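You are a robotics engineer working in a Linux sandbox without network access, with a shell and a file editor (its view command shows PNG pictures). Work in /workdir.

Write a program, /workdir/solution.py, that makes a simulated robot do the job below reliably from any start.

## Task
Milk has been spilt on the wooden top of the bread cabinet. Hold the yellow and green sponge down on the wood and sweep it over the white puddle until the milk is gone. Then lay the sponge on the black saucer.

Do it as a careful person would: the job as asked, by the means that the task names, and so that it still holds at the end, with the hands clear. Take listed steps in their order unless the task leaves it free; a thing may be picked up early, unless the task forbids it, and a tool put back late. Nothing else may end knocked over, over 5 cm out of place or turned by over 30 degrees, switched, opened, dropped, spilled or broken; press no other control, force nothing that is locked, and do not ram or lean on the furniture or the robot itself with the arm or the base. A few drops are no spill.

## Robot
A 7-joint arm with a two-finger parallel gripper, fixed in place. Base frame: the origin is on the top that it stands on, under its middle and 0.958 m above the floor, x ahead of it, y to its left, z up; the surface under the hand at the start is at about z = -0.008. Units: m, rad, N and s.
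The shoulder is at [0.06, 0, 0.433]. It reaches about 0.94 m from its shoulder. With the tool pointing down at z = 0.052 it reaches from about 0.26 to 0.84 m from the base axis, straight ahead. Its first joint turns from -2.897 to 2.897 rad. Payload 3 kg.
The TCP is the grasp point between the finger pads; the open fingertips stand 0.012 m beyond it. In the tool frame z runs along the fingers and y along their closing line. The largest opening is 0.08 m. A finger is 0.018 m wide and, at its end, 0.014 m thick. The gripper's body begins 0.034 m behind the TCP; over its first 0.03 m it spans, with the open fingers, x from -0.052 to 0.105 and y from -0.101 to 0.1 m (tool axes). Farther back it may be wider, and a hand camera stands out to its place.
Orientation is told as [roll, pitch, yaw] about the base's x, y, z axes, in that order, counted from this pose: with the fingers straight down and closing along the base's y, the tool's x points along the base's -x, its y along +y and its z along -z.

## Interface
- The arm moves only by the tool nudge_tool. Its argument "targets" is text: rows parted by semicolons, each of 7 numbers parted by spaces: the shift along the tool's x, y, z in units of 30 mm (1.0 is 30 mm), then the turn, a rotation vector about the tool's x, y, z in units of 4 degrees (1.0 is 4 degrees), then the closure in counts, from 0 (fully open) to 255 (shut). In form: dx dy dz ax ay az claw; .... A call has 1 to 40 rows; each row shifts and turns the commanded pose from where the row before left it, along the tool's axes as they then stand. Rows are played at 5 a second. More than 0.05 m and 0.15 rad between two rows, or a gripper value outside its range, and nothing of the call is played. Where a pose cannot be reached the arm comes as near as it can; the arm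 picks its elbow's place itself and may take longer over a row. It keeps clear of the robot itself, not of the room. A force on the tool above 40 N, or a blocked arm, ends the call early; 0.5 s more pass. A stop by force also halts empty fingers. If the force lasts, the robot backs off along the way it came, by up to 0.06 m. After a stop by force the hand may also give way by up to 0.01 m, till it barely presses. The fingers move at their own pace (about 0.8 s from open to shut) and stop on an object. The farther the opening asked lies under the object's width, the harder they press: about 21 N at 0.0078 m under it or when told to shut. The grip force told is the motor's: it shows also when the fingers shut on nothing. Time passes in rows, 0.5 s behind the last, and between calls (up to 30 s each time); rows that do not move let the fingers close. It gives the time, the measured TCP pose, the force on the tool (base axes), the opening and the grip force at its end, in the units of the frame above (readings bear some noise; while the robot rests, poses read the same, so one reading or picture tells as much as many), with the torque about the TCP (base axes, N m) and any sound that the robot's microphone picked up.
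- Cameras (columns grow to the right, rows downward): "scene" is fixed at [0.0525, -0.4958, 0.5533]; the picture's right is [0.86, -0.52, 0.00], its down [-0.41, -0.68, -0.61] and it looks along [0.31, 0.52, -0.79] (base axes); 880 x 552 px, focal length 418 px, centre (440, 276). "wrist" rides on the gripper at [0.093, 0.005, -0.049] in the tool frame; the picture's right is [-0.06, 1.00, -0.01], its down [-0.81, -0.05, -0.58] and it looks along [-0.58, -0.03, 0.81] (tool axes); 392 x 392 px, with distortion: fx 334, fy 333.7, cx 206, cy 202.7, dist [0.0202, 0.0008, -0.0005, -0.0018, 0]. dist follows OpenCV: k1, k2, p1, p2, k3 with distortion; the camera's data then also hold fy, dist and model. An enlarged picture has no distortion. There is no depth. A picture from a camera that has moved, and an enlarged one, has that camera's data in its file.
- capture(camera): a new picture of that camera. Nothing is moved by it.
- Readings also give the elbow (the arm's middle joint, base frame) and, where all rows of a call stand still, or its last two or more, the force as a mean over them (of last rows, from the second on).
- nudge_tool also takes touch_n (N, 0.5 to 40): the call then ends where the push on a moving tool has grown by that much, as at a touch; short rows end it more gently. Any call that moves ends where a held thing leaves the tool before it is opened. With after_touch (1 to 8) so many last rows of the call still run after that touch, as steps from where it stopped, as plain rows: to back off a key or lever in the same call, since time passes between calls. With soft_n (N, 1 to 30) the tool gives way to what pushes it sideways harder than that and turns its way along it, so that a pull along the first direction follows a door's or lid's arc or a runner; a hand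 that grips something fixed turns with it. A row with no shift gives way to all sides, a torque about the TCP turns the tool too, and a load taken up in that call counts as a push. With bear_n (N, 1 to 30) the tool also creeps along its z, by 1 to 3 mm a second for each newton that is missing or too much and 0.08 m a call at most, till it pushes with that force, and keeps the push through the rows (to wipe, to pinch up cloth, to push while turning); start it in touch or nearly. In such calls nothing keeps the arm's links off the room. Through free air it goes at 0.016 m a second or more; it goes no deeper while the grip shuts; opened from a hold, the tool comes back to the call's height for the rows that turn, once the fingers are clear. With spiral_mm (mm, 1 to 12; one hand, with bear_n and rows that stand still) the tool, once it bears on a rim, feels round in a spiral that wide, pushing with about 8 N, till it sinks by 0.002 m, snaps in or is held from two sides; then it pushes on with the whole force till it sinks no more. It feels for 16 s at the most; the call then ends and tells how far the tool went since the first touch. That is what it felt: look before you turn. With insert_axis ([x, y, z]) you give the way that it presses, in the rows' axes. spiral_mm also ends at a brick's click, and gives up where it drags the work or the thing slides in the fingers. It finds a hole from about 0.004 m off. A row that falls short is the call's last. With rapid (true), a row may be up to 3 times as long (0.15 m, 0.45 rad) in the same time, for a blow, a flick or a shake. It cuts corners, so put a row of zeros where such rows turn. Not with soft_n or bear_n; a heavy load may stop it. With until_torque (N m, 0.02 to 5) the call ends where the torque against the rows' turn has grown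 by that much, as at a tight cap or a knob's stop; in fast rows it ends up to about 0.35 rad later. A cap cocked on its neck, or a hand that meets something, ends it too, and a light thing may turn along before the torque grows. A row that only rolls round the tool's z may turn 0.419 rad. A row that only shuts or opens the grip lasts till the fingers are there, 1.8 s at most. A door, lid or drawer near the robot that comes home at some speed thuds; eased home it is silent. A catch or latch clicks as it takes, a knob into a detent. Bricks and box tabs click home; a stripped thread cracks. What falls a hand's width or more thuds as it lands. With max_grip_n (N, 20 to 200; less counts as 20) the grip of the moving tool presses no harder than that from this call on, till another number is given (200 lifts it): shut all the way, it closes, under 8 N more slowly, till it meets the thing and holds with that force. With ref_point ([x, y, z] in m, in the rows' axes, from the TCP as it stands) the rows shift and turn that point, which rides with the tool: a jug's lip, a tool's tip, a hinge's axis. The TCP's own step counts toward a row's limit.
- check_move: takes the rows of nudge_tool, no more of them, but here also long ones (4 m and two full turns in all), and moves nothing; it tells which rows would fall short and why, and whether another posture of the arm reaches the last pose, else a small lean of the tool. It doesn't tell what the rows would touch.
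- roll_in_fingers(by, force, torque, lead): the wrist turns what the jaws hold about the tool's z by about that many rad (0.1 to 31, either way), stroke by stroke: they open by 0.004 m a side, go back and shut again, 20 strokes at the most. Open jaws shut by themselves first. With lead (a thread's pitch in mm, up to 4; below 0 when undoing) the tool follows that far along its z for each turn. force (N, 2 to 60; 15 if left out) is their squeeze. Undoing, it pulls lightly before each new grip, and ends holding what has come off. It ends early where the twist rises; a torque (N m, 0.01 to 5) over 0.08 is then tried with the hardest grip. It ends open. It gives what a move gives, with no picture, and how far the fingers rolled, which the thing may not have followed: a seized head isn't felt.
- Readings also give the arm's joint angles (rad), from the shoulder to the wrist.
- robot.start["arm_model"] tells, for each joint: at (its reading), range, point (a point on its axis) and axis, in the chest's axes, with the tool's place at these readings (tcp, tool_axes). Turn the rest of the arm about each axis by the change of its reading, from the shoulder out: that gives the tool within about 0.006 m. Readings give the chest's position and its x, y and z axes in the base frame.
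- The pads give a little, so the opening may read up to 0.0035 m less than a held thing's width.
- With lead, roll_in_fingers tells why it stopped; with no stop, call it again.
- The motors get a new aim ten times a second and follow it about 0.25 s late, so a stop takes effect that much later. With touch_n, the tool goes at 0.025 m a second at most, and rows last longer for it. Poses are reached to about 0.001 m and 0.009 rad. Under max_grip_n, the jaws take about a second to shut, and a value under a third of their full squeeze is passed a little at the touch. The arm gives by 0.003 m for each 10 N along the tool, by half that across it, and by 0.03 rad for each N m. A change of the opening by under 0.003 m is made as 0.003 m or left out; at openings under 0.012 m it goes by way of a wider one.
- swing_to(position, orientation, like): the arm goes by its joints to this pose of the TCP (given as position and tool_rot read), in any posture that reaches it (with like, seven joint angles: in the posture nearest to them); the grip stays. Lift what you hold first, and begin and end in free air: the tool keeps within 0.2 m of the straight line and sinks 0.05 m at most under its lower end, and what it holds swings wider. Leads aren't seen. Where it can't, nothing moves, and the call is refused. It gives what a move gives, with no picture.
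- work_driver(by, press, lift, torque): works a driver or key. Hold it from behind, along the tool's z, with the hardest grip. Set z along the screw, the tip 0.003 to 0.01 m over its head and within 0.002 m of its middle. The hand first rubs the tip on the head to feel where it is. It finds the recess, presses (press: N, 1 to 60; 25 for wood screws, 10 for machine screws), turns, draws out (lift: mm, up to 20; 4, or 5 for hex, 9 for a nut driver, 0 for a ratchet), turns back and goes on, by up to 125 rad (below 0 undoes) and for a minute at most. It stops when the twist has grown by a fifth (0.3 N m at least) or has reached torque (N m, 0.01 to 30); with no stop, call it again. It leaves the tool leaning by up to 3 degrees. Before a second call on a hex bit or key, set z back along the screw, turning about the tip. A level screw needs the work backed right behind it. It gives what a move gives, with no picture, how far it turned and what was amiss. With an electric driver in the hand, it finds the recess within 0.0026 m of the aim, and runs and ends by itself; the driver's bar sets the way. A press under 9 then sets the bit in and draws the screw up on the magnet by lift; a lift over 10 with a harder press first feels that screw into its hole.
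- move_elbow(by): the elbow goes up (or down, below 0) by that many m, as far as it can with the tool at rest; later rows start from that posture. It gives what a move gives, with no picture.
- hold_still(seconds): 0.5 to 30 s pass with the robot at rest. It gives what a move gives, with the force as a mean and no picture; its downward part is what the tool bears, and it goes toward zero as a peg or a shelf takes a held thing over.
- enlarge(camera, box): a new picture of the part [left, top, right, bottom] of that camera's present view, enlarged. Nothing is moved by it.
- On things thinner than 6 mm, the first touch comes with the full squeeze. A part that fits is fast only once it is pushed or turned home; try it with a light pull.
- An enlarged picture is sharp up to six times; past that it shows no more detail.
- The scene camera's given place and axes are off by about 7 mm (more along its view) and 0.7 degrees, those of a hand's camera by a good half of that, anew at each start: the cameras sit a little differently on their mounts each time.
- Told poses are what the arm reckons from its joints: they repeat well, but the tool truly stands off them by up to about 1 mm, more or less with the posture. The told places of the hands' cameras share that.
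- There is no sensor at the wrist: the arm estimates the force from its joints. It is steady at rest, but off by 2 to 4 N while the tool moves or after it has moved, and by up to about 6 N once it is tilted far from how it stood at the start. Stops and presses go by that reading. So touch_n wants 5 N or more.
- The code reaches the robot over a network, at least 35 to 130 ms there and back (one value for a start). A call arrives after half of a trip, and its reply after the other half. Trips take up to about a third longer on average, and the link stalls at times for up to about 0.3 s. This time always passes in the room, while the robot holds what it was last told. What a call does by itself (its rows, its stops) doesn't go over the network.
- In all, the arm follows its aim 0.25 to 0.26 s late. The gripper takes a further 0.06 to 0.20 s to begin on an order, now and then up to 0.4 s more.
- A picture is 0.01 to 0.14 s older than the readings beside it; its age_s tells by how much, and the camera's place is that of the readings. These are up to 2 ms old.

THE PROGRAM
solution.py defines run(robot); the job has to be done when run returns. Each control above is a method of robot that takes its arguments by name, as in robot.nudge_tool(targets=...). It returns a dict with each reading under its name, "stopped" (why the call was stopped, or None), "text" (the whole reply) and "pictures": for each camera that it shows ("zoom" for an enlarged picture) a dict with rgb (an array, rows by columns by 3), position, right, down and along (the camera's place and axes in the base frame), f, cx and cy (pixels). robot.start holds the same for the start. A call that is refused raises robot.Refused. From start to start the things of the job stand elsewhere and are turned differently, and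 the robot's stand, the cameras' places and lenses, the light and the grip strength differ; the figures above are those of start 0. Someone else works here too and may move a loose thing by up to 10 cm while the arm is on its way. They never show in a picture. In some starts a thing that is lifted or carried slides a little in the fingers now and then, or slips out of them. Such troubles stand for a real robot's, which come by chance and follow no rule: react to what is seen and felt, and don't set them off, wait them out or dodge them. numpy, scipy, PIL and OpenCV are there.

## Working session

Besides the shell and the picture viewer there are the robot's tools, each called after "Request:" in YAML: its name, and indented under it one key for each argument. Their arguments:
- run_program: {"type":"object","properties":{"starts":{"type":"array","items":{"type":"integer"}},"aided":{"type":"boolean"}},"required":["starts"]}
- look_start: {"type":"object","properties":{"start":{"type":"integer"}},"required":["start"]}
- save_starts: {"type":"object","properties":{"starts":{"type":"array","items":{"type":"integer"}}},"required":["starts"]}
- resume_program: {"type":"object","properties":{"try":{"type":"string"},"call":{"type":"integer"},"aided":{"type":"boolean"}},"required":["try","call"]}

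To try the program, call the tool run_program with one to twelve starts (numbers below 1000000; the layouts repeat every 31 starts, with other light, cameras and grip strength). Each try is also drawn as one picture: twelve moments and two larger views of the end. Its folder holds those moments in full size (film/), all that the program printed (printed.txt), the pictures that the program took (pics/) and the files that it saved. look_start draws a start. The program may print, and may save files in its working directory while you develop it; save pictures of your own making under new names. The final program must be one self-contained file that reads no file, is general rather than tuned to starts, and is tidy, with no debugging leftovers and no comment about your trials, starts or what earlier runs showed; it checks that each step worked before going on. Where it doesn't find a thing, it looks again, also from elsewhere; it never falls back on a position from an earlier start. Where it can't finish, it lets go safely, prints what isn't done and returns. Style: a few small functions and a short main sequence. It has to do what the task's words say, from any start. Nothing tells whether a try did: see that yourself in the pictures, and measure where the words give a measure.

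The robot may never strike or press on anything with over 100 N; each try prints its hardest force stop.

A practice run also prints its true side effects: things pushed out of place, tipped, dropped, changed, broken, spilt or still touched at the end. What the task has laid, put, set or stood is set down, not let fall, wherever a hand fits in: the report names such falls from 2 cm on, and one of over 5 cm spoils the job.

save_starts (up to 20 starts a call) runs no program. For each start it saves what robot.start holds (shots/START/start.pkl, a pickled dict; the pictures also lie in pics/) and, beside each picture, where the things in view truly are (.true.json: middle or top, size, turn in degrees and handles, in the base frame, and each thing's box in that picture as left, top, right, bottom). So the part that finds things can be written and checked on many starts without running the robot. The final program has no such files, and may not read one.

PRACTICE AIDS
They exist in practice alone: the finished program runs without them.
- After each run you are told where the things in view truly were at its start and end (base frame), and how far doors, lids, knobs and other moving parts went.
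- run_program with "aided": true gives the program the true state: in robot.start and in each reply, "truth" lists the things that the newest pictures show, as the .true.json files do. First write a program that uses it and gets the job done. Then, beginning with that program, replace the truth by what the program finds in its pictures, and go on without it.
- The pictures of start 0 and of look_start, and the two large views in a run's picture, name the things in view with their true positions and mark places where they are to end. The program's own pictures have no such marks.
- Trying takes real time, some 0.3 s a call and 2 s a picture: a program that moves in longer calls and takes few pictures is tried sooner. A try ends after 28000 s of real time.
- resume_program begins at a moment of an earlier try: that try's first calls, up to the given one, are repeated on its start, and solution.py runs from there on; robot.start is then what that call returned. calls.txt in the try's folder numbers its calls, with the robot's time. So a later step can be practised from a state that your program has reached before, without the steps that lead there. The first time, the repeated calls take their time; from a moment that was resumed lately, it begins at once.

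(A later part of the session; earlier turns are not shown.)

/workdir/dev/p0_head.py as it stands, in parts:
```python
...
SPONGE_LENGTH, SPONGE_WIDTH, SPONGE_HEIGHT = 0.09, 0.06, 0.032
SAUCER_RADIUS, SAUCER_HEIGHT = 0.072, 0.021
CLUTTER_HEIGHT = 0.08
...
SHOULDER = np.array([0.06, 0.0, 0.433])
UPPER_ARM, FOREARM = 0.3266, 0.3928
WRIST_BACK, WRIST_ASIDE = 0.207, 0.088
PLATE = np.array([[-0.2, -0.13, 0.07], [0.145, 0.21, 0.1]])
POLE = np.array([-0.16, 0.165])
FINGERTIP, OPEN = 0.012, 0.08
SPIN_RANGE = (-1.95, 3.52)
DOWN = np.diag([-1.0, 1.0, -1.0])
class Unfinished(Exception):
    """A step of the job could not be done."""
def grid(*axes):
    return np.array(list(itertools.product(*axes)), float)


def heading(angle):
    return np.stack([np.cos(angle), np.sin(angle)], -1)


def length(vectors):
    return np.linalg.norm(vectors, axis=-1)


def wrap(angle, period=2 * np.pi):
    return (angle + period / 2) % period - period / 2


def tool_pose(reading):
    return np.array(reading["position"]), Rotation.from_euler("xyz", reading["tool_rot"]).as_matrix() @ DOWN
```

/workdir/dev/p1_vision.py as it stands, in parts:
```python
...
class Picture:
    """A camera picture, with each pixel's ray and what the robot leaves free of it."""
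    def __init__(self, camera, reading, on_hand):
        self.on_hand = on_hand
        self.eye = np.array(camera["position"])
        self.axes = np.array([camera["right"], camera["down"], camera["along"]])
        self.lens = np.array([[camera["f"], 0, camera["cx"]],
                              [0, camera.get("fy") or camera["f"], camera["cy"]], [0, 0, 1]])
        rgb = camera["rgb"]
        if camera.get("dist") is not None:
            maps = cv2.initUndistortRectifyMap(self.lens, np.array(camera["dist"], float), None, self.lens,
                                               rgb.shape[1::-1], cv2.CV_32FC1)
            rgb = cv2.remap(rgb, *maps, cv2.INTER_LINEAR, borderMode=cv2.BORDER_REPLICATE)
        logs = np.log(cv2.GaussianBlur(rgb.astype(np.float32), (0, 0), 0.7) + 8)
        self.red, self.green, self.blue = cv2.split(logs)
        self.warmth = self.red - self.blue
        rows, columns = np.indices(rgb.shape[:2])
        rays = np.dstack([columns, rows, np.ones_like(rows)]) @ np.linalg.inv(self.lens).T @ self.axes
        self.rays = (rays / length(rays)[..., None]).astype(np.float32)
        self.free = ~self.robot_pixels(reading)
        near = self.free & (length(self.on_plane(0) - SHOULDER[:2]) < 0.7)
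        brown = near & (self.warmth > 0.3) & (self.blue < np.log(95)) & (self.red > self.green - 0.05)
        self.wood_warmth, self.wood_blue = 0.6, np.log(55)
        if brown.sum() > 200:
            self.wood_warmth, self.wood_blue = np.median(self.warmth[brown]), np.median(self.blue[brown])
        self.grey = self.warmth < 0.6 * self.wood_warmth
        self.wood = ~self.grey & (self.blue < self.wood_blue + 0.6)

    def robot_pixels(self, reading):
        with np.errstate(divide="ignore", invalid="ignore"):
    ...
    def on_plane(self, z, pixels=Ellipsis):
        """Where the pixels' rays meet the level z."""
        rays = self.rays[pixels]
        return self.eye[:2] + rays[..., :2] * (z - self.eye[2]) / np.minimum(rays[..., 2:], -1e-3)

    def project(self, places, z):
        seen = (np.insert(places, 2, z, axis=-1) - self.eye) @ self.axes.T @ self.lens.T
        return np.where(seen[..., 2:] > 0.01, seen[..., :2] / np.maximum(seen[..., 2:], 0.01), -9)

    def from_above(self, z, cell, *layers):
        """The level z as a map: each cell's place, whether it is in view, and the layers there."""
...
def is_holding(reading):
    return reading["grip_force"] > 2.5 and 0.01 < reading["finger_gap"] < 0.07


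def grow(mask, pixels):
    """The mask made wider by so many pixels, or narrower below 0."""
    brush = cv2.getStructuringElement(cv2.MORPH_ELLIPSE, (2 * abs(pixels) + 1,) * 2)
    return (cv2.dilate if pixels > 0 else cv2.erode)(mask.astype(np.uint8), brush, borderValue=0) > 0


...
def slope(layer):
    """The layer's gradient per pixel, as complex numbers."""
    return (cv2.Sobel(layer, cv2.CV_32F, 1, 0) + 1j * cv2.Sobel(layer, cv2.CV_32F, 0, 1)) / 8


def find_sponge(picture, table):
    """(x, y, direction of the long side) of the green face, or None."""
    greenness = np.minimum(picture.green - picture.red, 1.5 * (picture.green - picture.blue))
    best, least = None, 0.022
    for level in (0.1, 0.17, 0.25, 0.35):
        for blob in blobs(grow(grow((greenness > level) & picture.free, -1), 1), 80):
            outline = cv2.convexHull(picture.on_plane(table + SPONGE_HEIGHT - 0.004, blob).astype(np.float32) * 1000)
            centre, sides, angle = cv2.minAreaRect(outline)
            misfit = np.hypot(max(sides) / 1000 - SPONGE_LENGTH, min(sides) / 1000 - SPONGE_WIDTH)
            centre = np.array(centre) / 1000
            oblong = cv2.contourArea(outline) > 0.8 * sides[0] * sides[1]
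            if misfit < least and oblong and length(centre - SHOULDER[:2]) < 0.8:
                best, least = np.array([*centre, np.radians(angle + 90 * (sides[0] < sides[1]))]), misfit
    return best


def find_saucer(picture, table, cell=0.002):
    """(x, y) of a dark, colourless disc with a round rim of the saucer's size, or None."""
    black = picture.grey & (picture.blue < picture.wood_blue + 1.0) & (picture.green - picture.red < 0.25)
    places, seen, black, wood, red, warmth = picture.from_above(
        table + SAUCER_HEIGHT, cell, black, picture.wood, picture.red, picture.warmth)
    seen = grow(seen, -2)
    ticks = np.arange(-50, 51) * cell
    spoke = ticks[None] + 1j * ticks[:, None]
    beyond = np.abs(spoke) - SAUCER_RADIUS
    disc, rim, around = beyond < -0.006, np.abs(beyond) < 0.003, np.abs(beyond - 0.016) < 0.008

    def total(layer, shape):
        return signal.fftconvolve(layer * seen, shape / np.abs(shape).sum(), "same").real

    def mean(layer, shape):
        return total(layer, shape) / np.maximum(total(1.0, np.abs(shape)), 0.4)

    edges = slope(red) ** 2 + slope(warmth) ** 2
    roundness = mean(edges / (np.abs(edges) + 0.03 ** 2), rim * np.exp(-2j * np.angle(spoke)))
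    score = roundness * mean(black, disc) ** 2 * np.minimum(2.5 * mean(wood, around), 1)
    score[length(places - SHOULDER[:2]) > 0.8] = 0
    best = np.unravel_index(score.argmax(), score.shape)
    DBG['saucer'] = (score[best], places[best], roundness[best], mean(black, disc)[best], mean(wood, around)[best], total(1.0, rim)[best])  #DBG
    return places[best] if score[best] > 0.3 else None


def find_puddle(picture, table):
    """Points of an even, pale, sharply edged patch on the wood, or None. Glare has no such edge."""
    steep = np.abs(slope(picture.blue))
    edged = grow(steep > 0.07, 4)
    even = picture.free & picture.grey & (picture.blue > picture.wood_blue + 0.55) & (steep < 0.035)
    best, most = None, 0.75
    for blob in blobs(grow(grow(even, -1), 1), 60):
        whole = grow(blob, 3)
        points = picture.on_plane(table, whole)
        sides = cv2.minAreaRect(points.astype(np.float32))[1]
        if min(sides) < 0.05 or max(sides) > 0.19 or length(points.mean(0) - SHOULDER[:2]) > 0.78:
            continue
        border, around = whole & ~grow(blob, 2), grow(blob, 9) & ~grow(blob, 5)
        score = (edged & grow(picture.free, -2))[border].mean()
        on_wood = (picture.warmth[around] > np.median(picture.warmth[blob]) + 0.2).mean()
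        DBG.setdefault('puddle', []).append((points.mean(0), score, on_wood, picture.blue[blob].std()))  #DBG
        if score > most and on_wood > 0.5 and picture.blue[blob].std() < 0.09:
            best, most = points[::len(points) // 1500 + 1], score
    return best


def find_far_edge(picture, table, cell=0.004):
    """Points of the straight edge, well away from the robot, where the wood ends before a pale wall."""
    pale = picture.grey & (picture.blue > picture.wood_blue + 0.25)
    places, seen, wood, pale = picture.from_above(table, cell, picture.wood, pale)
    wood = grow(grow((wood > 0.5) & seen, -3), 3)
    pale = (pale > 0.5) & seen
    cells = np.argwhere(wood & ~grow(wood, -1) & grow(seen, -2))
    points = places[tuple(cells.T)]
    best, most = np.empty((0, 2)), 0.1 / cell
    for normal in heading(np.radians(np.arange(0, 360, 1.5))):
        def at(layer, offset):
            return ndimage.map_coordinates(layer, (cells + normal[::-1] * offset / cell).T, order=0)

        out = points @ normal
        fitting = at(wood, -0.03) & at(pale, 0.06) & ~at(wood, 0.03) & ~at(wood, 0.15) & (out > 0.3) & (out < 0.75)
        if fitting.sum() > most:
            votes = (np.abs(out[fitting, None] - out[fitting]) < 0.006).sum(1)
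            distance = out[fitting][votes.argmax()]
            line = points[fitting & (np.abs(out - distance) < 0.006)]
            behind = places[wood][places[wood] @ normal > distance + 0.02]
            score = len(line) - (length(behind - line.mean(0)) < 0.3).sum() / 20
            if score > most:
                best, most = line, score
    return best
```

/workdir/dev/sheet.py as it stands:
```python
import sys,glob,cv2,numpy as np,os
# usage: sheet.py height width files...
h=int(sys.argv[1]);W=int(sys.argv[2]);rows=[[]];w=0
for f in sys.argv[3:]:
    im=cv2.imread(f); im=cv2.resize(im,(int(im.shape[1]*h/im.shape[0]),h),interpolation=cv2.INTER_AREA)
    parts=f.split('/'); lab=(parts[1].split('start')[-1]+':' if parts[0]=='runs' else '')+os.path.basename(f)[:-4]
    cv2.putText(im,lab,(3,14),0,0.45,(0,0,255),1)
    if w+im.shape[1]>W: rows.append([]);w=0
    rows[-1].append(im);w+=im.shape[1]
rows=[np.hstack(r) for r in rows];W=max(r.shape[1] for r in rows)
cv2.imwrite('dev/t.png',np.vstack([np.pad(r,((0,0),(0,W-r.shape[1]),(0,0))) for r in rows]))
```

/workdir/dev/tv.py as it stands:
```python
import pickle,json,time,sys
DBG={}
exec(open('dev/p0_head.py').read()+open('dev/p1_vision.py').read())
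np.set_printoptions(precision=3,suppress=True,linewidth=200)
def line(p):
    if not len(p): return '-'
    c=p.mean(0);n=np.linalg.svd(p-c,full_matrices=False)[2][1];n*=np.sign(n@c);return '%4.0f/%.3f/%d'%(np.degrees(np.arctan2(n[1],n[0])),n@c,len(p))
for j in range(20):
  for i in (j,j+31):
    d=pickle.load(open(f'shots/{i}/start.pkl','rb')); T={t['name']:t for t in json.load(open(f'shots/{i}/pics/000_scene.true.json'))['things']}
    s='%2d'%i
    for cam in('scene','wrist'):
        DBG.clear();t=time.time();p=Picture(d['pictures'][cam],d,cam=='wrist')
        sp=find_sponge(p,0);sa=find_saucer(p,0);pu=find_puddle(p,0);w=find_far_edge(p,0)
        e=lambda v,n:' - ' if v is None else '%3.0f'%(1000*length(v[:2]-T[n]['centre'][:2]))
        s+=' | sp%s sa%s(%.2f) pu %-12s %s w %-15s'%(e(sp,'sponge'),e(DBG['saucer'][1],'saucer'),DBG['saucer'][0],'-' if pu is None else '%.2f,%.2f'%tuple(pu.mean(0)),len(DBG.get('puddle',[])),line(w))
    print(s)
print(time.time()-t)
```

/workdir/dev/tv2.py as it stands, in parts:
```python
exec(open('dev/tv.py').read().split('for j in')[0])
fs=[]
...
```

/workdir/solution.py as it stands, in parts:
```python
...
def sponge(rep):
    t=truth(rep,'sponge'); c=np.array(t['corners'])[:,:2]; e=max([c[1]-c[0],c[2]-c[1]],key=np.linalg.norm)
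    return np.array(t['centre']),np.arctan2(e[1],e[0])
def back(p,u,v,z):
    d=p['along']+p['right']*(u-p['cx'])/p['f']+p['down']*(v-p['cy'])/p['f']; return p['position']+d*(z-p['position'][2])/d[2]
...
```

View /workdir/dev/t.png

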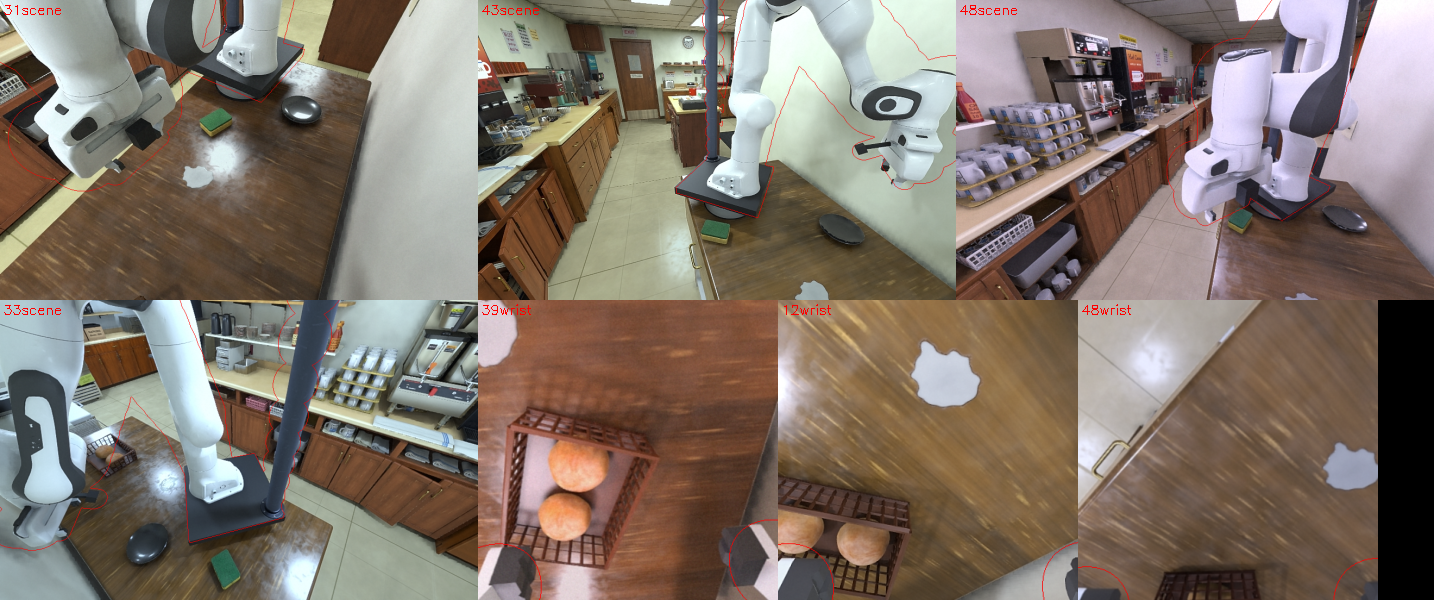

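```bash
cd /workdir; python3 - <<'E'
s=open('dev/p1_vision.py').read()
s=s.replace('''        self.wood = ~self.grey & (self.blue < self.wood_blue + 0.6)
''','''        self.wood = ~self.grey & (self.blue < self.wood_blue + 0.6)
        self.greenness = np.minimum(self.green - self.red, 1.5 * (self.green - self.blue))
''')
s=s.replace('''    greenness = np.minimum(picture.green - picture.red, 1.5 * (picture.green - picture.blue))
    best, least = None, 0.022
''','''    cut = ~grow(picture.free, -2) & picture.on_hand
    best, least = None, 0.016 if picture.on_hand else 0.045
''')
s=s.replace("(greenness > level) & picture.free, -1), 1), 80)","(picture.greenness > level) & picture.free, -1), 1), 80)")
s=s.replace("if misfit < least and oblong and length(centre - SHOULDER[:2]) < 0.8:","if misfit < least and oblong and not cut[blob].any() and length(centre - SHOULDER[:2]) < 0.8:")
s=s.replace("black = picture.grey & (picture.blue < picture.wood_blue + 1.0) & (picture.green - picture.red < 0.25)","black = picture.grey & (picture.blue < picture.wood_blue + 1.1)")
s=s.replace("np.abs(shape)), 0.4)","np.abs(shape)), 0.5)").replace("score[best] > 0.3 else","score[best] > 0.45 else")
s=s.replace('''        if min(sides) < 0.05 or max(sides) > 0.19 or length(points.mean(0) - SHOULDER[:2]) > 0.78:
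            continue
''','''        compact = whole.sum() > 0.72 * cv2.contourArea(cv2.convexHull(np.argwhere(whole)))
        sized = 0.05 < min(sides) and max(sides) < min(0.19, 2 * min(sides))
        if not (compact and sized) or length(points.mean(0) - SHOULDER[:2]) > 0.78:
            continue
''')
s=s.replace("best, most = None, 0.75\n","best, most = None, 0.9 if picture.on_hand else 0.65\n")
s=s.replace('''    places, seen, wood, pale = picture.from_above(table, cell, picture.wood, pale)''','''    places, seen, wood, pale, light = picture.from_above(table, cell, picture.wood, pale, picture.green)''')
s=s.replace('''        fitting = at(wood, -0.03) & at(pale, 0.06) & ~at(wood, 0.03) & ~at(wood, 0.15) & (out > 0.3) & (out < 0.75)
''','''        fitting = at(wood, -0.03) & at(pale, 0.06) & ~at(wood, 0.03) & ~at(wood, 0.15)
        fitting &= at(light, 0.01) < at(light, 0.05) - 0.12
        fitting &= (out > max(0.22, (inside @ normal).max() + 0.02)) & (out < 0.75)
''')
s=s.replace('''def find_far_edge(picture, table, cell=0.004):
    """Points of the straight edge, well away from the robot, where the wood ends before a pale wall."""''','''def find_wall_foot(picture, table, inside, cell=0.004):
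    """Points of the straight, shaded line where the wood meets a pale wall beyond the inside places."""''')
s+='''def find_clutter(picture, table):
    """Points of dark, busy structure, such as a basket, which the wood's straight grain lacks."""
    usual = cv2.medianBlur((picture.red * 45).astype(np.uint8), 31) / 45
    busy = cv2.cornerMinEigenVal(picture.red, 11) > 0.004
    return picture.on_plane(table + 0.015, busy & (picture.red < usual - 0.2) & grow(picture.free, -8) & ~grow(
        grow(picture.grey, -2), 6))


def find_milk_traces(picture, table, puddle):
    """Points in and round the puddle's place that are clearly whiter than the wood beside them."""
    usual = cv2.morphologyEx(picture.blue, cv2.MORPH_OPEN, np.ones((41, 41)))
    pale = picture.grey & (picture.blue > picture.wood_blue + 0.5) & grow(picture.free, -4)
    edged = grow(np.abs(slope(picture.blue)) > 0.09, 4)
    points = picture.on_plane(table, grow(pale & edged, -1))
    return points[cKDTree(puddle).query(points)[0] < 0.025]


'''
s=s.replace("    usual = cv2.morphologyEx(picture.blue, cv2.MORPH_OPEN, np.ones((41, 41)))\n","")
open('dev/p1_vision.py','w').write(s)
t=open('dev/tv.py').read().replace("find_far_edge(p,0)","find_wall_foot(p,0,np.array([d['pictures']['scene']['position'][:2],d['position'][:2]]))")
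open('dev/tv.py','w').write(t)
E
cat > dev/tv3.py <<'E'
exec(open('dev/tv.py').read().split('for j in')[0])
ims=[]
for j in range(20):
  s='%2d'%j
  for i in (j,j+31):
    d=pickle.load(open(f'shots/{i}/start.pkl','rb'))
    for cam in('scene','wrist'):
        p=Picture(d['pictures'][cam],d,cam=='wrist');w=find_wall_foot(p,0,np.array([d['pictures']['scene']['position'][:2],d['position'][:2]]));pu=find_puddle(p,0)
        s+=' |%-15s%-11s'%(line(w),'-' if pu is None else '%.2f,%.2f'%tuple(pu.mean(0)))
        if (i,cam) in[(39,'wrist'),(12,'wrist'),(14,'wrist'),(18,'wrist'),(13,'wrist'),(8,'scene'),(12,'scene'),(17,'scene')]:
            im=d['pictures'][cam]['rgb'][:,:,::-1].copy();c=find_clutter(p,0);c=c[length(c)<1];u=p.project(c,.015).round().astype(int);im[u[:,1],u[:,0]]=(255,255,0)
            cv2.imwrite(f'/tmp/{cam}{i}.png',im);ims.append(f'/tmp/{cam}{i}.png')
        if i==4 and cam=='scene':
            r=p.rays[int(75/.7),int(346/.7)];print('shelf back corner',p.eye+r*(0.485-p.eye[1])/r[1]);z=(p.eye+r*(0.485-p.eye[1])/r[1])[2];print(p.on_plane(z)[int(98/.7),int(384/.7)])
  print(s)
import os;os.system('python3 dev/sheet.py 280 1400 '+' '.join(sorted(ims)))
E
python3 dev/tv3.py
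```

```text
 0 |   6/0.464/239 0.13,-0.44  |   6/0.458/108 -           |   6/0.449/178 -           |   6/0.435/83  0.12,-0.45 
 1 |   6/0.483/209 0.13,-0.25  |   6/0.472/88  -           |   6/0.477/227 0.12,-0.24  |   5/0.471/80  -          
 2 |-              -           |  39/0.472/77  -           |  39/0.487/46  -           |  40/0.481/78  -          
 3 | 137/0.313/108 0.40,0.33   |-              0.39,0.32   | 136/0.331/68  0.39,0.33   |-              -          
shelf back corner [0.871 0.485 0.266]
[0.88  0.212]
 4 |  91/0.463/243 0.49,0.09   |  91/0.466/107 -           |  91/0.434/171 0.50,0.07   |  91/0.464/137 -          
 5 | 140/0.309/94  0.43,0.38   |-              0.41,0.36   | 139/0.311/46  0.42,0.36   |-              0.41,0.36  
 6 |  42/0.473/173 0.40,-0.32  |  42/0.471/79  -           |  42/0.477/185 0.39,-0.31  |  41/0.465/77  -          
 7 |  97/0.412/172 0.49,0.10   |  96/0.453/52  -           |  97/0.418/138 0.48,0.11   |  97/0.457/67  -          
 8 |  91/0.452/111 0.43,0.09   |-              -           |  91/0.461/205 0.44,0.09   |-              -          
 9 |  50/0.454/176 0.43,-0.26  |-              0.43,-0.25  |  49/0.474/111 0.43,-0.25  |-              0.43,-0.25 
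10 |  51/0.496/157 0.49,-0.25  |  51/0.490/100 -           |  51/0.488/83  0.48,-0.25  |-              0.49,-0.26 
11 |  83/0.486/84  0.48,0.04   |-              0.49,0.03   |  86/0.451/130 0.48,0.03   |-              0.49,0.03  
12 |  43/0.448/107 0.34,-0.26  |-              0.34,-0.27  |  43/0.435/136 -           |  42/0.464/89  -          
13 |  86/0.452/54  0.47,0.05   |-              -           |  87/0.480/155 0.48,0.07   |-              -          
14 |  90/0.505/143 0.44,0.12   |  91/0.478/57  0.45,0.13   |  89/0.493/85  0.45,0.11   |-              -          
15 |  87/0.466/199 0.42,0.06   |  85/0.478/140 -           |  85/0.467/207 0.44,0.06   |  85/0.467/142 -          
16 |   4/0.387/86  0.05,-0.50  |   4/0.405/107 -           |   4/0.404/97  0.06,-0.50  |-              0.06,-0.50 
17 |  43/0.414/173 0.31,-0.28  |  43/0.427/87  -           |  44/0.442/74  -           |-              0.31,-0.27 
18 |  87/0.444/187 0.48,0.05   |-              -           |  88/0.458/111 0.45,0.07   |  87/0.470/146 -          
19 |   3/0.419/193 0.06,-0.54  |   4/0.389/95  0.06,-0.54  |   3/0.406/172 0.05,-0.54  |-              0.05,-0.54 
```

View /workdir/dev/t.png

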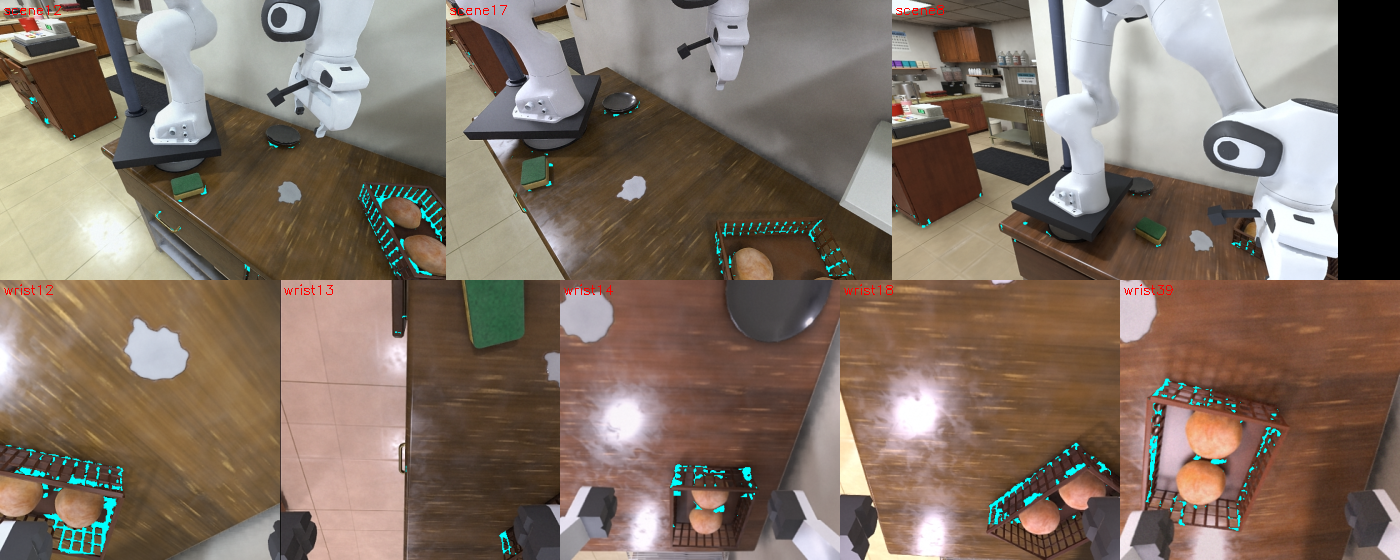

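```bash
cd /workdir; cat > dev/p2_plan.py <<'E'
# ---------------------------------------------------------------- planning
# A stance is (azimuth, radius, z, spin, lean): the TCP's place about the shoulder's axis, the hand's
# turn about its fingers (0: camera toward the robot) and its lean away from the robot.

def stance_at(place, z, yaw, lean=0.0):
    """The stance with the TCP over a place and the camera facing along yaw. All may be arrays."""
    out = np.asarray(place) - SHOULDER[:2]
    azimuth = np.arctan2(out[..., 1], out[..., 0])
    spin = wrap(yaw - azimuth - np.mean(SPIN_RANGE)) + np.mean(SPIN_RANGE)
    return np.stack(np.broadcast_arrays(azimuth, length(out), z, spin, lean), -1)


def poses(stances):
    """TCP positions and tool axes of an (n, 5) array of stances."""
    azimuth, radius, z, spin, lean = stances.T
    axes = Rotation.from_euler("ZYZ", np.c_[azimuth, lean, spin]).as_matrix() @ DOWN
    return np.c_[SHOULDER[:2] + radius[:, None] * heading(azimuth), z], axes


HAND_BALLS = np.vstack([grid([-0.032, 0.012], np.linspace(-0.081, 0.081, 5), [-0.054, -0.1], [0.02]),
                        [[0.09, 0, -0.056, 0.022]], grid([0], [0], [-0.13, -0.19, -0.245], [0.048])])


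def arm_balls(stances):
    """Centres and radii of balls that cover hand, wrist and forearm, and how far the joints are in range."""
    azimuth, radius, z, spin, lean = stances.T
    wrist = radius + 1j * (z - SHOULDER[2]) + (1j * WRIST_BACK - WRIST_ASIDE) * np.exp(-1j * lean)
    span = np.clip(np.abs(wrist), 0.1, 0.719)
    at_shoulder = np.arccos((UPPER_ARM ** 2 + span ** 2 - FOREARM ** 2) / (2 * UPPER_ARM * span))
    elbow = UPPER_ARM * np.exp(1j * (np.angle(wrist) + at_shoulder))
    forearm = np.exp(1j * (np.angle(elbow - wrist) - 0.212))
    wrist_bend = np.angle(forearm / 1j) + lean
    in_range = np.min([span - 0.22, 0.7 - span, 0.2 * (wrist_bend + 0.55),
                       0.2 * (spin - SPIN_RANGE[0]), 0.2 * (SPIN_RANGE[1] - spin)], 0)
    links = [(wrist, 0), (wrist, 0.078), (wrist + 0.22 * forearm, 0), (wrist + 0.31 * forearm, 0),
             (elbow, -0.06), (elbow, 0.06)]
    arm = [SHOULDER + np.c_[point.real[:, None] * heading(azimuth) + aside * heading(azimuth + np.pi / 2), point.imag]
           for point, aside in links]
    tcp, axes = poses(stances)
    hand = tcp[:, None] + HAND_BALLS[:, :3] @ axes.transpose(0, 2, 1)
    return np.hstack([hand, np.stack(arm, 1)]), np.r_[HAND_BALLS[:, 3], [0.056] * len(links)], in_range


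class Room:
    """What is known of the surroundings, and how much room a stance has in them."""

    def __init__(self):
        self.table = 0.0
        self.sponge = self.saucer = self.puddle = None
        self.walls = []
        self.clutter = np.empty((0, 2))

    def note_wall(self, picture, inside):
        foot = find_wall_foot(picture, self.table, inside)
        if len(foot):
            middle = foot.mean(0)
            normal = np.linalg.svd(foot - middle, full_matrices=False)[2][1]
            doubt = 0.002 + 0.03 * length(np.r_[middle, 0] - picture.eye)
            self.walls.append((len(foot), normal * np.sign(normal @ middle), middle, doubt))

    def note_clutter(self, picture):
        cells = np.unique(np.round(find_clutter(picture, self.table), 2), axis=0)
        cells = cells[np.abs(length(cells - SHOULDER[:2]) - 0.65) < 0.27]
        for thing, radius in ((self.sponge, 0.08), (self.saucer, 0.11)):
            if thing is not None:
                cells = cells[length(cells - thing[:2]) > radius]
        crowded = cKDTree(cells).query_ball_point(cells, 0.05, return_length=True) >= 12
        self.clutter = np.unique(np.vstack([self.clutter, cells[crowded]]), axis=0)

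    def wall(self):
        """Normal and safe distance of the wall: its direction by the longest sighting, its place by the surest."""
        normal = max(self.walls, key=lambda wall: wall[0])[1]
        _, _, middle, doubt = min((wall for wall in self.walls if wall[1] @ normal > 0.99), key=lambda wall: wall[3])
        return normal, middle @ normal - doubt

    def clearance(self, stances):
        """Spare room to the wall, the top and the robot itself, and spare room to loose clutter."""
        flat = stances.reshape(-1, 5)
        centres, radii, in_range = arm_balls(flat)
        outside = np.abs(centres - PLATE.mean(0)) - np.ptp(PLATE, axis=0) / 2
        column = length(centres[..., :2] - SHOULDER[:2]) - np.interp(centres[..., 2], [0.17, 0.24], [0.09, 0.068])
        gaps = [length(np.maximum(outside, 0)) + np.minimum(outside.max(-1), 0) - 0.003,
                np.maximum(column, centres[..., 2] - 0.52), length(centres[..., :2] - POLE) - 0.045,
                centres[..., 2] - self.table - 0.005]
        if self.walls:
            normal, distance = self.wall()
            gaps.append(distance - centres[..., :2] @ normal)
        firm = np.minimum((np.min(gaps, 0) - radii).min(1), in_range)
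        loose = np.ones(len(flat))
        low = flat[:, 2] < CLUTTER_HEIGHT + 0.06
        if len(self.clutter) and low.any():
            centres = np.hstack([centres[low, :21:2], poses(flat[low])[0][:, None] + [0, 0, 0.03]])
            aside = cKDTree(self.clutter).query(centres[..., :2], distance_upper_bound=0.12)[0]
            gap = np.maximum(np.minimum(aside, 0.12), centres[..., 2] - self.table - CLUTTER_HEIGHT)
            loose[low] = (gap - np.r_[radii[:21:2], 0.052]).min(1)
        return firm.reshape(stances.shape[:-1]), loose.reshape(stances.shape[:-1])

    def ranked(self, options, costs):
        """The options, each a series of stances, that have room; the cheapest and roomiest come first."""
        firm, loose = (room.min(1) for room in self.clearance(options))
        costs = costs + 40 * np.maximum(0.02 - firm, 0) + 40 * np.maximum(0.03 - loose, 0)
        unbroken = (np.abs(np.diff(options[..., 3])) < 1).all(1)
        return [options[i] for i in np.argsort(costs) if firm[i] > 0 and unbroken[i]]

    def route(self, start, goal, random):
        """A short, clear path of stances, bent by two waypoints, or None."""
        low = [-2.8, 0.2, self.table + 0.07, SPIN_RANGE[0], -0.1]
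        high = [2.8, max(0.5, start[1], goal[1]), 0.32, SPIN_RANGE[1], 0.5]
        bends = np.linspace(start, goal, 4)[1:3]
        for spread in (0, 1, 1, 0.6, 0.4, 0.25, 0.15):
            noise = random.normal(size=(150 if spread else 1, 2, 5)) * [0.4, 0.07, 0.06, 1.0, 0.15] * spread
            noise[0] = 0
            first, second = np.clip(bends + noise, low, high).transpose(1, 0, 2)
            paths = np.hstack([np.linspace(a, b, 16, axis=1) for a, b in ((start, first), (first, second), (second, goal))])
            steps = length(np.diff(paths, axis=1) * [0.4, 1, 1, 0.12, 0.25])
            firm, loose = self.clearance(paths)
            cramped = (np.maximum(0.015 - firm, 0) / 0.007) ** 2 + (np.maximum(0.02 - loose, 0) / 0.015) ** 2
            best = ((steps * (1 + cramped[:, 1:])).sum(1) + 0.03 * cramped.max(1)).argmin()
            bends = np.array([first[best], second[best]])
            if not cramped[best].any():
                break
        allowed = np.minimum(firm[best, 0] + 0.1 * np.r_[0, steps[best].cumsum()], 0) - 0.004
        print('   route', start, goal, 'firm %.3f %.3f %.3f loose %.3f' % (firm[best, 0], firm[best].min(), firm[best, -1], loose[best].min()), (firm[best] > allowed).all())  #DBG
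        return paths[best] if (firm[best] > allowed).all() else None


# ---------------------------------------------------------------- moving

class Arm:
    """The robot, moved by stances."""

    def __init__(self, robot):
        self.robot, self.now = robot, robot.start
        self.room = Room()
        self.gap = OPEN
        self.random = np.random.default_rng(0)
        tcp, axes = tool_pose(self.now)
        camera = self.now["pictures"]["wrist"]
        self.eye = (camera["position"] - tcp) @ axes
        self.eye_axes = np.array([camera["right"], camera["down"], camera["along"]]) @ axes
        self.inside = np.array([self.now["pictures"]["scene"]["position"][:2], tcp[:2]])

    @property
    def stance(self):
        tcp, axes = tool_pose(self.now)
        azimuth = stance_at(tcp[:2], 0, 0)[0]
        turn = Rotation.from_euler("z", -azimuth).as_matrix() @ axes @ DOWN
        return stance_at(tcp[:2], tcp[2], azimuth + np.arctan2(*turn[1, :2]), np.arctan2(turn[0, 2], turn[2, 2]))

    @property
    def height(self):
        return self.now["position"][2] - self.room.table

    @property
    def holding(self):
        return is_holding(self.now)

    def look(self, camera):
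        return Picture(self.robot.capture(camera=camera)["pictures"][camera], self.now, camera == "wrist")

    def rows(self, path, step):
        """Rows that lead from the present pose through the path's stances, each about a step long."""
        path = np.vstack([self.stance, path])
        change = np.abs(np.diff(path, axis=0))
        shift = length(np.c_[change[:, 0] * np.maximum(path[1:, 1], path[:-1, 1]), change[:, 1:3]])
        turn = np.hypot(np.maximum(np.abs(np.diff(path[:, 0] + path[:, 3])), change[:, 3]), change[:, 4])
        progress = np.r_[0, (np.maximum(shift, turn / 3.2) / step + 1e-9).cumsum()]
        ticks = np.linspace(0, progress[-1], int(progress[-1]) + 2)
        tcp, axes = poses(np.array([np.interp(ticks, progress, column) for column in path.T]).T)
        tcp[0], axes[0] = tool_pose(self.now)
        shifts = np.einsum("ni,nij->nj", np.diff(tcp, axis=0), axes[:-1]) / 0.03
        turns = Rotation.from_matrix(axes[:-1].transpose(0, 2, 1) @ axes[1:]).as_rotvec(degrees=True) / 4
        claw = 255 * (1 - self.gap / OPEN)
        rows = []
        for row in np.c_[shifts, turns]:
            parts = int(max(length(row[:3]) / 1.6, length(row[3:]) / 2.1)) + 1
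            rows += [" ".join(f"{value:.4f}" for value in (*row / parts, claw))] * parts
        return rows

    def follow(self, path, step=0.035, **feel):
        """Move through the stances; True if nothing stopped the arm or held it short."""
        rows = self.rows(path, step)
        for first in range(0, len(rows), 40):
            self.now = self.robot.nudge_tool(targets="; ".join(rows[first:first + 40]), **feel)
            n = self.now; print('  t%.0f' % n['clock'], len(rows), feel, self.stance, 'F', n['ft_force'], 'g', n['finger_gap'], n['grip_force'], 'q', np.round(n['joint angles'], 1), (n['stopped'] or '')[:60], [l for l in n['text'].split('\n') if 'out of reach' in l])  #DBG
            if self.now["stopped"] or "out of reach" in self.now["text"]:
                return False
        return True

    def can_follow(self, path):
        step = 0.035
        while len(rows := self.rows(path, step)) > 40:
            step *= 1.2
        text = self.robot.check_move(targets="; ".join(rows))["text"]
        if "fall short" in text: print('   check', len(rows), text[-170:])  #DBG
        return "fall short" not in text

    def approach(self, options, costs):
        """Travel to the first stance of the best option that can be done whole; gives that option or None."""
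        for option in self.room.ranked(options, costs)[:8]:
            path = self.room.route(self.stance, option[0], self.random)
            if path is not None and self.can_follow(np.vstack([path, option])):
                was_holding = self.holding
                feel = {} if self.room.walls else {"touch_n": 12}
                if self.follow(path, 0.025 if was_holding else 0.035, **feel):
                    return option
                if was_holding and not self.holding:
                    break
        print('   no approach', len(options), len(self.room.ranked(options, costs)))  #DBG
        return None

    def rise_to(self, height, step=0.015, **feel):
        stance = self.stance
        stance[2] = self.room.table + height
        return self.follow(stance, step, **feel)

    def set_gap(self, gap):
        self.gap = gap
        self.now = self.robot.nudge_tool(targets="; ".join([f"0 0 0 0 0 0 {255 * (1 - gap / OPEN):.1f}"] * 3))
        self.now = self.robot.hold_still(seconds=0.5)
        print('  gap', gap, self.now['finger_gap'], self.now['grip_force'], self.now['ft_force'])  #DBG

    def view(self, place, distance, shunned=(), near=None):
        """A wrist picture of a place from about that distance and away from the shunned viewpoints."""
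        count, here = 1500, self.stance if near is None else near
        yaw, lean = self.random.uniform(-np.pi, np.pi, count), self.random.uniform(-0.3, 0.5, count).clip(0)
        miss = self.random.normal(size=(count, 3)) * [0.07, 0.05, 0.2]
        sight = np.c_[miss[:, 0], miss[:, 1] - (0.22 if self.holding else 0), np.ones(count)] @ self.eye_axes
        seen_at = self.eye + sight * distance * np.exp(miss[:, 2:])
        tcp = target = np.r_[place, self.room.table + 0.01]
        for _ in range(4):
            axes = poses(stance_at(tcp[..., :2], tcp[..., 2], yaw, lean))[1]
            tcp = target - np.einsum("nij,nj->ni", axes, seen_at)
        stances = stance_at(tcp[:, :2], tcp[:, 2], yaw, lean)
        costs = length(miss * [3, 4, 2]) + lean + 0.4 * np.abs(stances[:, 3] - here[3])
        costs += 10 * np.maximum(stances[:, 1] - 0.48, 0)
        for eye in shunned:
            costs += 3 * np.maximum(1 - length(tcp + axes @ self.eye - eye) / (0.7 * distance), 0)
        high = tcp[:, 2] > self.room.table + 0.065
        self.approach(stances[high, None], costs[high])
        picture = self.look("wrist")
        self.room.note_wall(picture, self.inside)
        if self.room.walls: print('   wall', *self.room.wall(), len(self.room.walls))  #DBG
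        return picture


E
cat > dev/p3_task.py <<'E'
# ---------------------------------------------------------------- the job

FINDERS = {"sponge": find_sponge, "saucer": find_saucer, "puddle": find_puddle}
GRIP_GAP = 0.034
GRIP_HEIGHT = 0.023
HOVER = 0.06
WIPE_FORCE = 5


def middle(thing):
    return thing.mean(0) if thing.ndim == 2 else thing[:2]


def glance(arm):
    """Note the wall and the things' rough places from the pictures of the start."""
    room = arm.room
    for name in ("scene", "wrist"):
        picture = Picture(arm.now["pictures"][name], arm.now, name == "wrist")
        room.note_wall(picture, arm.inside)
        for thing, find in FINDERS.items():
            if getattr(room, thing) is None:
                setattr(room, thing, find(picture, room.table))


def hints(arm, name):
    """Places where a thing may lie: its last one, then what both cameras show as the hand looks round."""
    room, find = arm.room, FINDERS[name]
    last = getattr(room, name)
    azimuths = sorted(np.radians(np.arange(-120, 121, 30)), key=lambda azimuth: abs(azimuth - arm.stance[0]))
    spots = [SHOULDER[:2] + radius * heading(azimuth) for radius in (0.45, 0.27) for azimuth in azimuths]
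    if room.walls:
        normal, distance = room.wall()
        spots = [spot for spot in spots if spot @ normal < distance]
    if last is not None:
        yield last
        spots.insert(0, middle(last))
    for spot in spots:
        yield find(arm.look("scene"), room.table)
        yield find(arm.view(spot, 0.3 if arm.holding else 0.38), room.table)


def locate(arm, name, distance):
    """Find a thing, measure it with the wrist camera from that distance and give the picture."""
    failed, held = [], arm.holding
    for hint in hints(arm, name):
        for _ in range(2):
            if hint is None or sum(length(place - middle(hint)) < 0.04 for place, _ in failed) >= 4:
                break
            picture = arm.view(middle(hint), distance, [eye for _, eye in failed])
            found = FINDERS[name](picture, arm.room.table)
            print('locate', name, middle(hint), '->', None if found is None else (middle(found) if name == 'puddle' else found), np.hstack(DBG['saucer']) if name == 'saucer' else '')  #DBG
            if found is not None:
                setattr(arm.room, name, found)
                return picture
            failed.append((middle(hint), picture.eye))
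            break
    raise Unfinished(f"the {name} was not found")


def grasps(room, sponge):
    """Ways down to a sponge, with the fingers across its width, and their costs."""
    flip, twist, slide, lean = grid([0, np.pi], [0, -0.08, 0.08], [0, -0.008, 0.008], [0, 0.06, 0.12]).T
    place, yaw = sponge[:2] + slide[:, None] * heading(sponge[2]), sponge[2] + flip + twist
    options = np.stack([stance_at(place, room.table + height, yaw, lean) for height in (HOVER, 0.035, FINGERTIP)], 1)
    costs = 4 * np.abs(twist) + 40 * np.abs(slide) + 5 * lean
    across = 0.048 * heading(yaw + np.pi / 2)
    free = np.minimum(length(place + across - room.saucer), length(place - across - room.saucer)) > SAUCER_RADIUS + 0.01
    free |= length(sponge[:2] - room.saucer) < SAUCER_RADIUS + 0.02
    return options[free], costs[free]


def drag_sponge(arm):
    """Slide and turn the sponge with two fingertips to where the hand has room to take it."""
    room = arm.room
    start, direction = room.sponge[:2], room.sponge[2]
    inward = np.arctan2(*(middle(room.puddle) - start)[::-1])
    shifts = [[0, 0], *grid([0.03, 0.05], [-1.1, -0.55, 0, 0.55, 1.1]), *grid([0.08, 0.11, 0.15], [-0.35, 0, 0.35])]
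    share = np.linspace(0, 1, 6)
    options, costs = [], []
    for (far, bearing), turn in itertools.product(shifts, np.linspace(-1.2, 1.2, 9)):
        way = heading(inward + bearing)
        track = start + share[:, None] * far * way
        to_saucer = length(track - room.saucer)
        taking, _ = grasps(room, np.r_[track[-1], direction + turn])
        if to_saucer.min() < min(to_saucer[0], SAUCER_RADIUS + 0.06) or not len(taking):
            continue
        spare = room.clearance(taking)[0].min(1).max()
        press = track - (0.009 * way if far else 0)
        for flip, twist, lean in grid([-np.pi / 2, np.pi / 2], [0, -0.4, 0.4, -0.8, 0.8], [0, 0.15, 0.3]):
            yaw = direction + flip + twist + share * turn
            stances = stance_at(press, room.table + SPONGE_HEIGHT + 0.006, yaw, lean)
            options.append(np.vstack([stances[0] + [0, 0, 0.027, 0, 0], stances]))
            costs.append(5 * far + 0.6 * abs(turn) + 0.6 * abs(twist) + lean + 150 * max(0.02 - spare, 0))
    path = arm.approach(np.array(options), np.array(costs)) if options else None
    if path is None:
        raise Unfinished("the hand has no room at the sponge")
    print('drag', path[1], path[-1])  #DBG
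    arm.set_gap(0.03)
    if not arm.rise_to(0.024, 0.003, touch_n=9):
        path[:, 2] = arm.now["position"][2]
        arm.follow(path[1:], 0.008)
    arm.rise_to(HOVER + 0.01)
    arm.set_gap(OPEN)
    moved = poses(path[[1, -1]])[0][:, :2]
    room.sponge = np.r_[start + moved[1] - moved[0], direction + np.sum((path[-1] - path[1])[[0, 3]])]


def pick_up_sponge(arm):
    """Straddle the sponge, feel for the wood with the fingertips and grip just above it."""
    room = arm.room
    for _ in range(8):
        if arm.height < HOVER - 0.005:
            arm.rise_to(HOVER)
        if arm.gap < OPEN:
            arm.set_gap(OPEN)
        locate(arm, "sponge", 0.19)
        options, costs = grasps(room, room.sponge)
        if not len(options) or arm.approach(options, costs + 0.1 * np.abs(options[:, 0, 3] - arm.stance[3])) is None:
            drag_sponge(arm)
            continue
        picture = arm.look("wrist")
        print('hover', find_sponge(picture, room.table))  #DBG
        arm.rise_to(-0.008, 0.003, touch_n=6)
        print('touch', arm.height, arm.now['wrist_torque'])  #DBG
        if abs(arm.height - FINGERTIP) > 0.016:
            continue
        room.table = arm.now["position"][2] - FINGERTIP
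        arm.rise_to(GRIP_HEIGHT)
        arm.set_gap(GRIP_GAP)
        arm.rise_to(HOVER)
        if arm.holding:
            return
    raise Unfinished("the sponge could not be picked up")


def sweeps(room, milk, yaw):
    """Lanes, side by side, along which the sponge's long edge passes over all the milk and back."""
    frame = heading(np.array([yaw, yaw + np.pi / 2]))
    local = milk @ frame.T
    centre, half = (local.max(0) + local.min(0)) / 2, np.ptp(local, axis=0) / 2
    aside, stroke = max(half[0] - 0.028, 0.01), max(half[1] + 0.003, 0.04)
    corners = np.array([[lane * aside, end * stroke] for lane in (0, -1, 1) for end in (-1, 0, 1, 0, -1)])
    return stance_at((centre + corners) @ frame, room.table + GRIP_HEIGHT, yaw)


def wipe(arm, milk):
    """Hold the sponge down on the wood and sweep it over the milk."""
    options = np.array([sweeps(arm.room, milk, yaw) for yaw in np.radians(np.arange(0, 360, 10))])
    spin = options[:, 0, 3]
    path = arm.approach(np.hstack([options[:, :1] + [0, 0, HOVER - GRIP_HEIGHT, 0, 0], options]),
                        0.3 * np.abs(spin) + 0.1 * np.abs(spin - arm.stance[3]))
    if path is None:
        return
    print('wipe', path[1], [c.min() for c in arm.room.clearance(path)])  #DBG
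    arm.rise_to(GRIP_HEIGHT + 0.012)
    arm.rise_to(0.008, 0.003, touch_n=5)
    for lane in np.split(path[1:], 3) * 2:
        lane[:, 2] = arm.now["position"][2]
        if not (arm.holding and arm.follow(lane, 0.012, bear_n=WIPE_FORCE)):
            break
    arm.rise_to(HOVER)


def milk_left(arm):
    """What still shows white on the wood from two viewpoints; glare shifts between them."""
    room = arm.room
    first = arm.view(middle(room.puddle), 0.22)
    traces = find_milk_traces(first, room.table, room.puddle)
    print('traces', len(traces))  #DBG
    if len(traces):
        again = find_milk_traces(arm.view(middle(room.puddle), 0.22, [first.eye]), room.table, room.puddle)
        traces = traces[cKDTree(again).query(traces)[0] < 0.012]
        print('traces again', len(again), len(traces))  #DBG
    return traces


def wipe_up_milk(arm):
    milk = arm.room.puddle
    for _ in range(6):
        if not arm.holding:
            pick_up_sponge(arm)
        wipe(arm, milk)
        if arm.holding:
            milk = milk_left(arm)
            if not len(milk):
                return True
    return False


def lay_on_saucer(arm):
    room = arm.room
    for _ in range(5):
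        if not arm.holding:
            pick_up_sponge(arm)
        locate(arm, "saucer", 0.22)
        yaw, lean, off, bearing = grid(np.radians(np.arange(0, 360, 15)), [0, 0.07, 0.14, 0.21], [0, 0.008, 0.016],
                                       np.radians(np.arange(0, 360, 60))).T
        place = room.saucer + off[:, None] * heading(bearing)
        options = np.stack([stance_at(place, room.table + height, yaw, lean) for height in (HOVER, 0.028)], 1)
        costs = 4 * lean + 50 * off + 0.2 * np.abs(options[:, 0, 3] - arm.stance[3])
        unique = (off > 0) | (bearing == 0)
        if not arm.holding or arm.approach(options[unique], costs[unique]) is None:
            continue
        arm.look("wrist")  #DBG
        arm.rise_to(0.018, 0.003, touch_n=5)
        arm.set_gap(OPEN)
        arm.rise_to(HOVER + 0.01)
        picture = locate(arm, "saucer", 0.22)
        room.sponge = find_sponge(picture, room.table + 0.011)
        print('laid', room.sponge, room.saucer)  #DBG
        if room.sponge is not None and length(room.sponge[:2] - room.saucer) < 0.03:
            return
    raise Unfinished("the sponge is not on the saucer")


def run(robot):
    np.set_printoptions(precision=3, suppress=True, linewidth=200)  #DBG
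    arm = Arm(robot)
    glance(arm)
    try:
        arm.room.note_clutter(locate(arm, "puddle", 0.36))
        print('clutter', len(arm.room.clutter), cKDTree(arm.room.clutter).query(middle(arm.room.puddle))[0])  #DBG
        locate(arm, "saucer", 0.28)
        clean = wipe_up_milk(arm)
        lay_on_saucer(arm)
        print("Done." if clean else "Not done: some milk is left.")
    except Unfinished as trouble:
        print(f"Not done: {trouble}.")
E
cat > dev/build.sh <<'E'
cd /workdir; (cat dev/p0_head.py; echo "DBG = {}  #DBG"; cat dev/p1_vision.py dev/p2_plan.py dev/p3_task.py; cat <<'F'
import builtins as _b  #DBG
def print(*a):  #DBG
    with open('log.txt', 'a') as f: _b.print(*a, file=f)  #DBG
    if str(a[0]).startswith(('Done', 'Not done')): _b.print(*a)  #DBG
F
) > dev/full.py
if [ "$1" = final ]; then grep -v '#DBG' dev/full.py > solution.py; else cp dev/full.py solution.py; fi
python3 -m py_compile solution.py
E
sh dev/build.sh
cat > dev/tp.py <<'E'
import pickle,json,time,sys
exec(open('dev/full.py').read().split('import builtins')[0])
np.set_printoptions(precision=3,suppress=True,linewidth=200)
for i in map(int,sys.argv[1:]):
    d=pickle.load(open(f'shots/{i}/start.pkl','rb')); T={t['name']:t for t in json.load(open(f'shots/{i}/pics/000_scene.true.json'))['things']}
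    class R: start=d
    arm=Arm(R);glance(arm);room=arm.room
    room.walls=[(*w[:3],w[3]*.01+.012) for w in room.walls]
    c=np.array(T['sponge']['corners'])[:,:2]; e=max([c[1]-c[0],c[2]-c[1]],key=np.linalg.norm)
    room.sponge=np.r_[T['sponge']['centre'][:2],np.arctan2(e[1],e[0])];room.saucer=np.array(T['saucer']['centre'][:2]);room.table=T['saucer']['foot_top_z'][0]
    o,cs=grasps(room,room.sponge);r=room.ranked(o,cs)
    s='%d start %.3f grasp %.3f %s'%(i,room.clearance(arm.stance)[0],room.clearance(o)[0].min(1).max() if len(o) else -1,r[0][0][3:] if r else None)
    yaw,lean=grid(np.radians(np.arange(0,360,15)),[0,.07,.14,.21]).T
    o=np.stack([stance_at(room.saucer,room.table+h,yaw,lean) for h in(HOVER,.028)],1);f=room.clearance(o)[0].min(1)
    s+=' place %.3f %s'%(f.max(),o[f.argmax(),0,3:])
    if not r:
        def ap(o,c):
            global s
            r=room.ranked(o,c);s+=' DRAG %d/%d '%(len(r),len(o))+(str((r[0][1],r[0][-1],room.clearance(r[0])[0].min())) if r else '')
        arm.approach=ap;t=time.time()
        try: drag_sponge(arm)
        except Unfinished: s+=' %.1fs'%(time.time()-t)
    print(s)
E
python3 dev/tp.py $(seq 0 19)
```

```text
0 start 0.019 grasp 0.030 [2.909 0.06 ] place 0.009 [0.145 0.21 ]
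1 start -0.010 grasp -0.008 None place 0.020 [-0.519  0.   ] DRAG 328/3510 (array([0.876, 0.267, 0.028, 2.089, 0.15 ]), array([0.876, 0.267, 0.028, 2.989, 0.15 ]), np.float64(0.018916626498496663)) 0.4s
2 start -0.027 grasp 0.027 [3.381 0.   ] place 0.045 [0.012 0.14 ]
3 start 0.118 grasp 0.015 [1.86 0.06] place 0.044 [2.867 0.14 ]
4 start -0.005 grasp 0.036 [-1.557  0.   ] place 0.057 [-0.559  0.   ]
5 start 0.126 grasp 0.037 [3.057 0.06 ] place 0.056 [-1.247  0.   ]
6 start -0.064 grasp 0.023 [1.567 0.06 ] place 0.057 [0.57 0.  ]
7 start -0.004 grasp 0.032 [3.135 0.06 ] place 0.057 [0.648 0.   ]
8 start 0.131 grasp 0.018 [2.675 0.06 ] place 0.031 [0.786 0.07 ]
9 start 0.091 grasp 0.037 [2.758 0.   ] place 0.046 [0.742 0.   ]
10 start -0.005 grasp 0.018 [0.427 0.06 ] place 0.047 [0.131 0.   ]
11 start 0.096 grasp 0.013 [-1.829  0.   ] place 0.040 [0.928 0.   ]
12 start 0.090 grasp -0.027 None place 0.053 [0.762 0.   ] DRAG 72/5400 (array([-1.806,  0.196,  0.037,  3.146,  0.3  ]), array([-1.382,  0.253,  0.037,  2.722,  0.3  ]), np.float64(0.0043952028048936595)) 0.6s
13 start 0.096 grasp 0.041 [0.49 0.  ] place 0.057 [0.879 0.   ]
14 start 0.100 grasp 0.021 [-1.891  0.   ] place 0.038 [0.72 0.  ]
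15 start -0.045 grasp 0.033 [3.037 0.   ] place 0.022 [0.81 0.  ]
16 start 0.063 grasp -0.027 None place 0.005 [0.427 0.14 ] DRAG 9/5400 (array([-1.736,  0.19 ,  0.037,  3.195,  0.3  ]), array([-1.502,  0.208,  0.037,  2.361,  0.3  ]), np.float64(0.0005848391344773843)) 0.6s
17 start -0.015 grasp -0.006 None place 0.012 [2.126 0.21 ] DRAG 502/5400 (array([-1.817,  0.221,  0.032, -0.582,  0.3  ]), array([-1.465,  0.232,  0.032, -0.934,  0.3  ]), np.float64(0.011223752882645287)) 0.6s
18 start 0.134 grasp 0.021 [2.754 0.   ] place 0.027 [0.785 0.   ]
19 start 0.132 grasp 0.011 [1.148 0.06 ] place 0.056 [1.022 0.   ]
```

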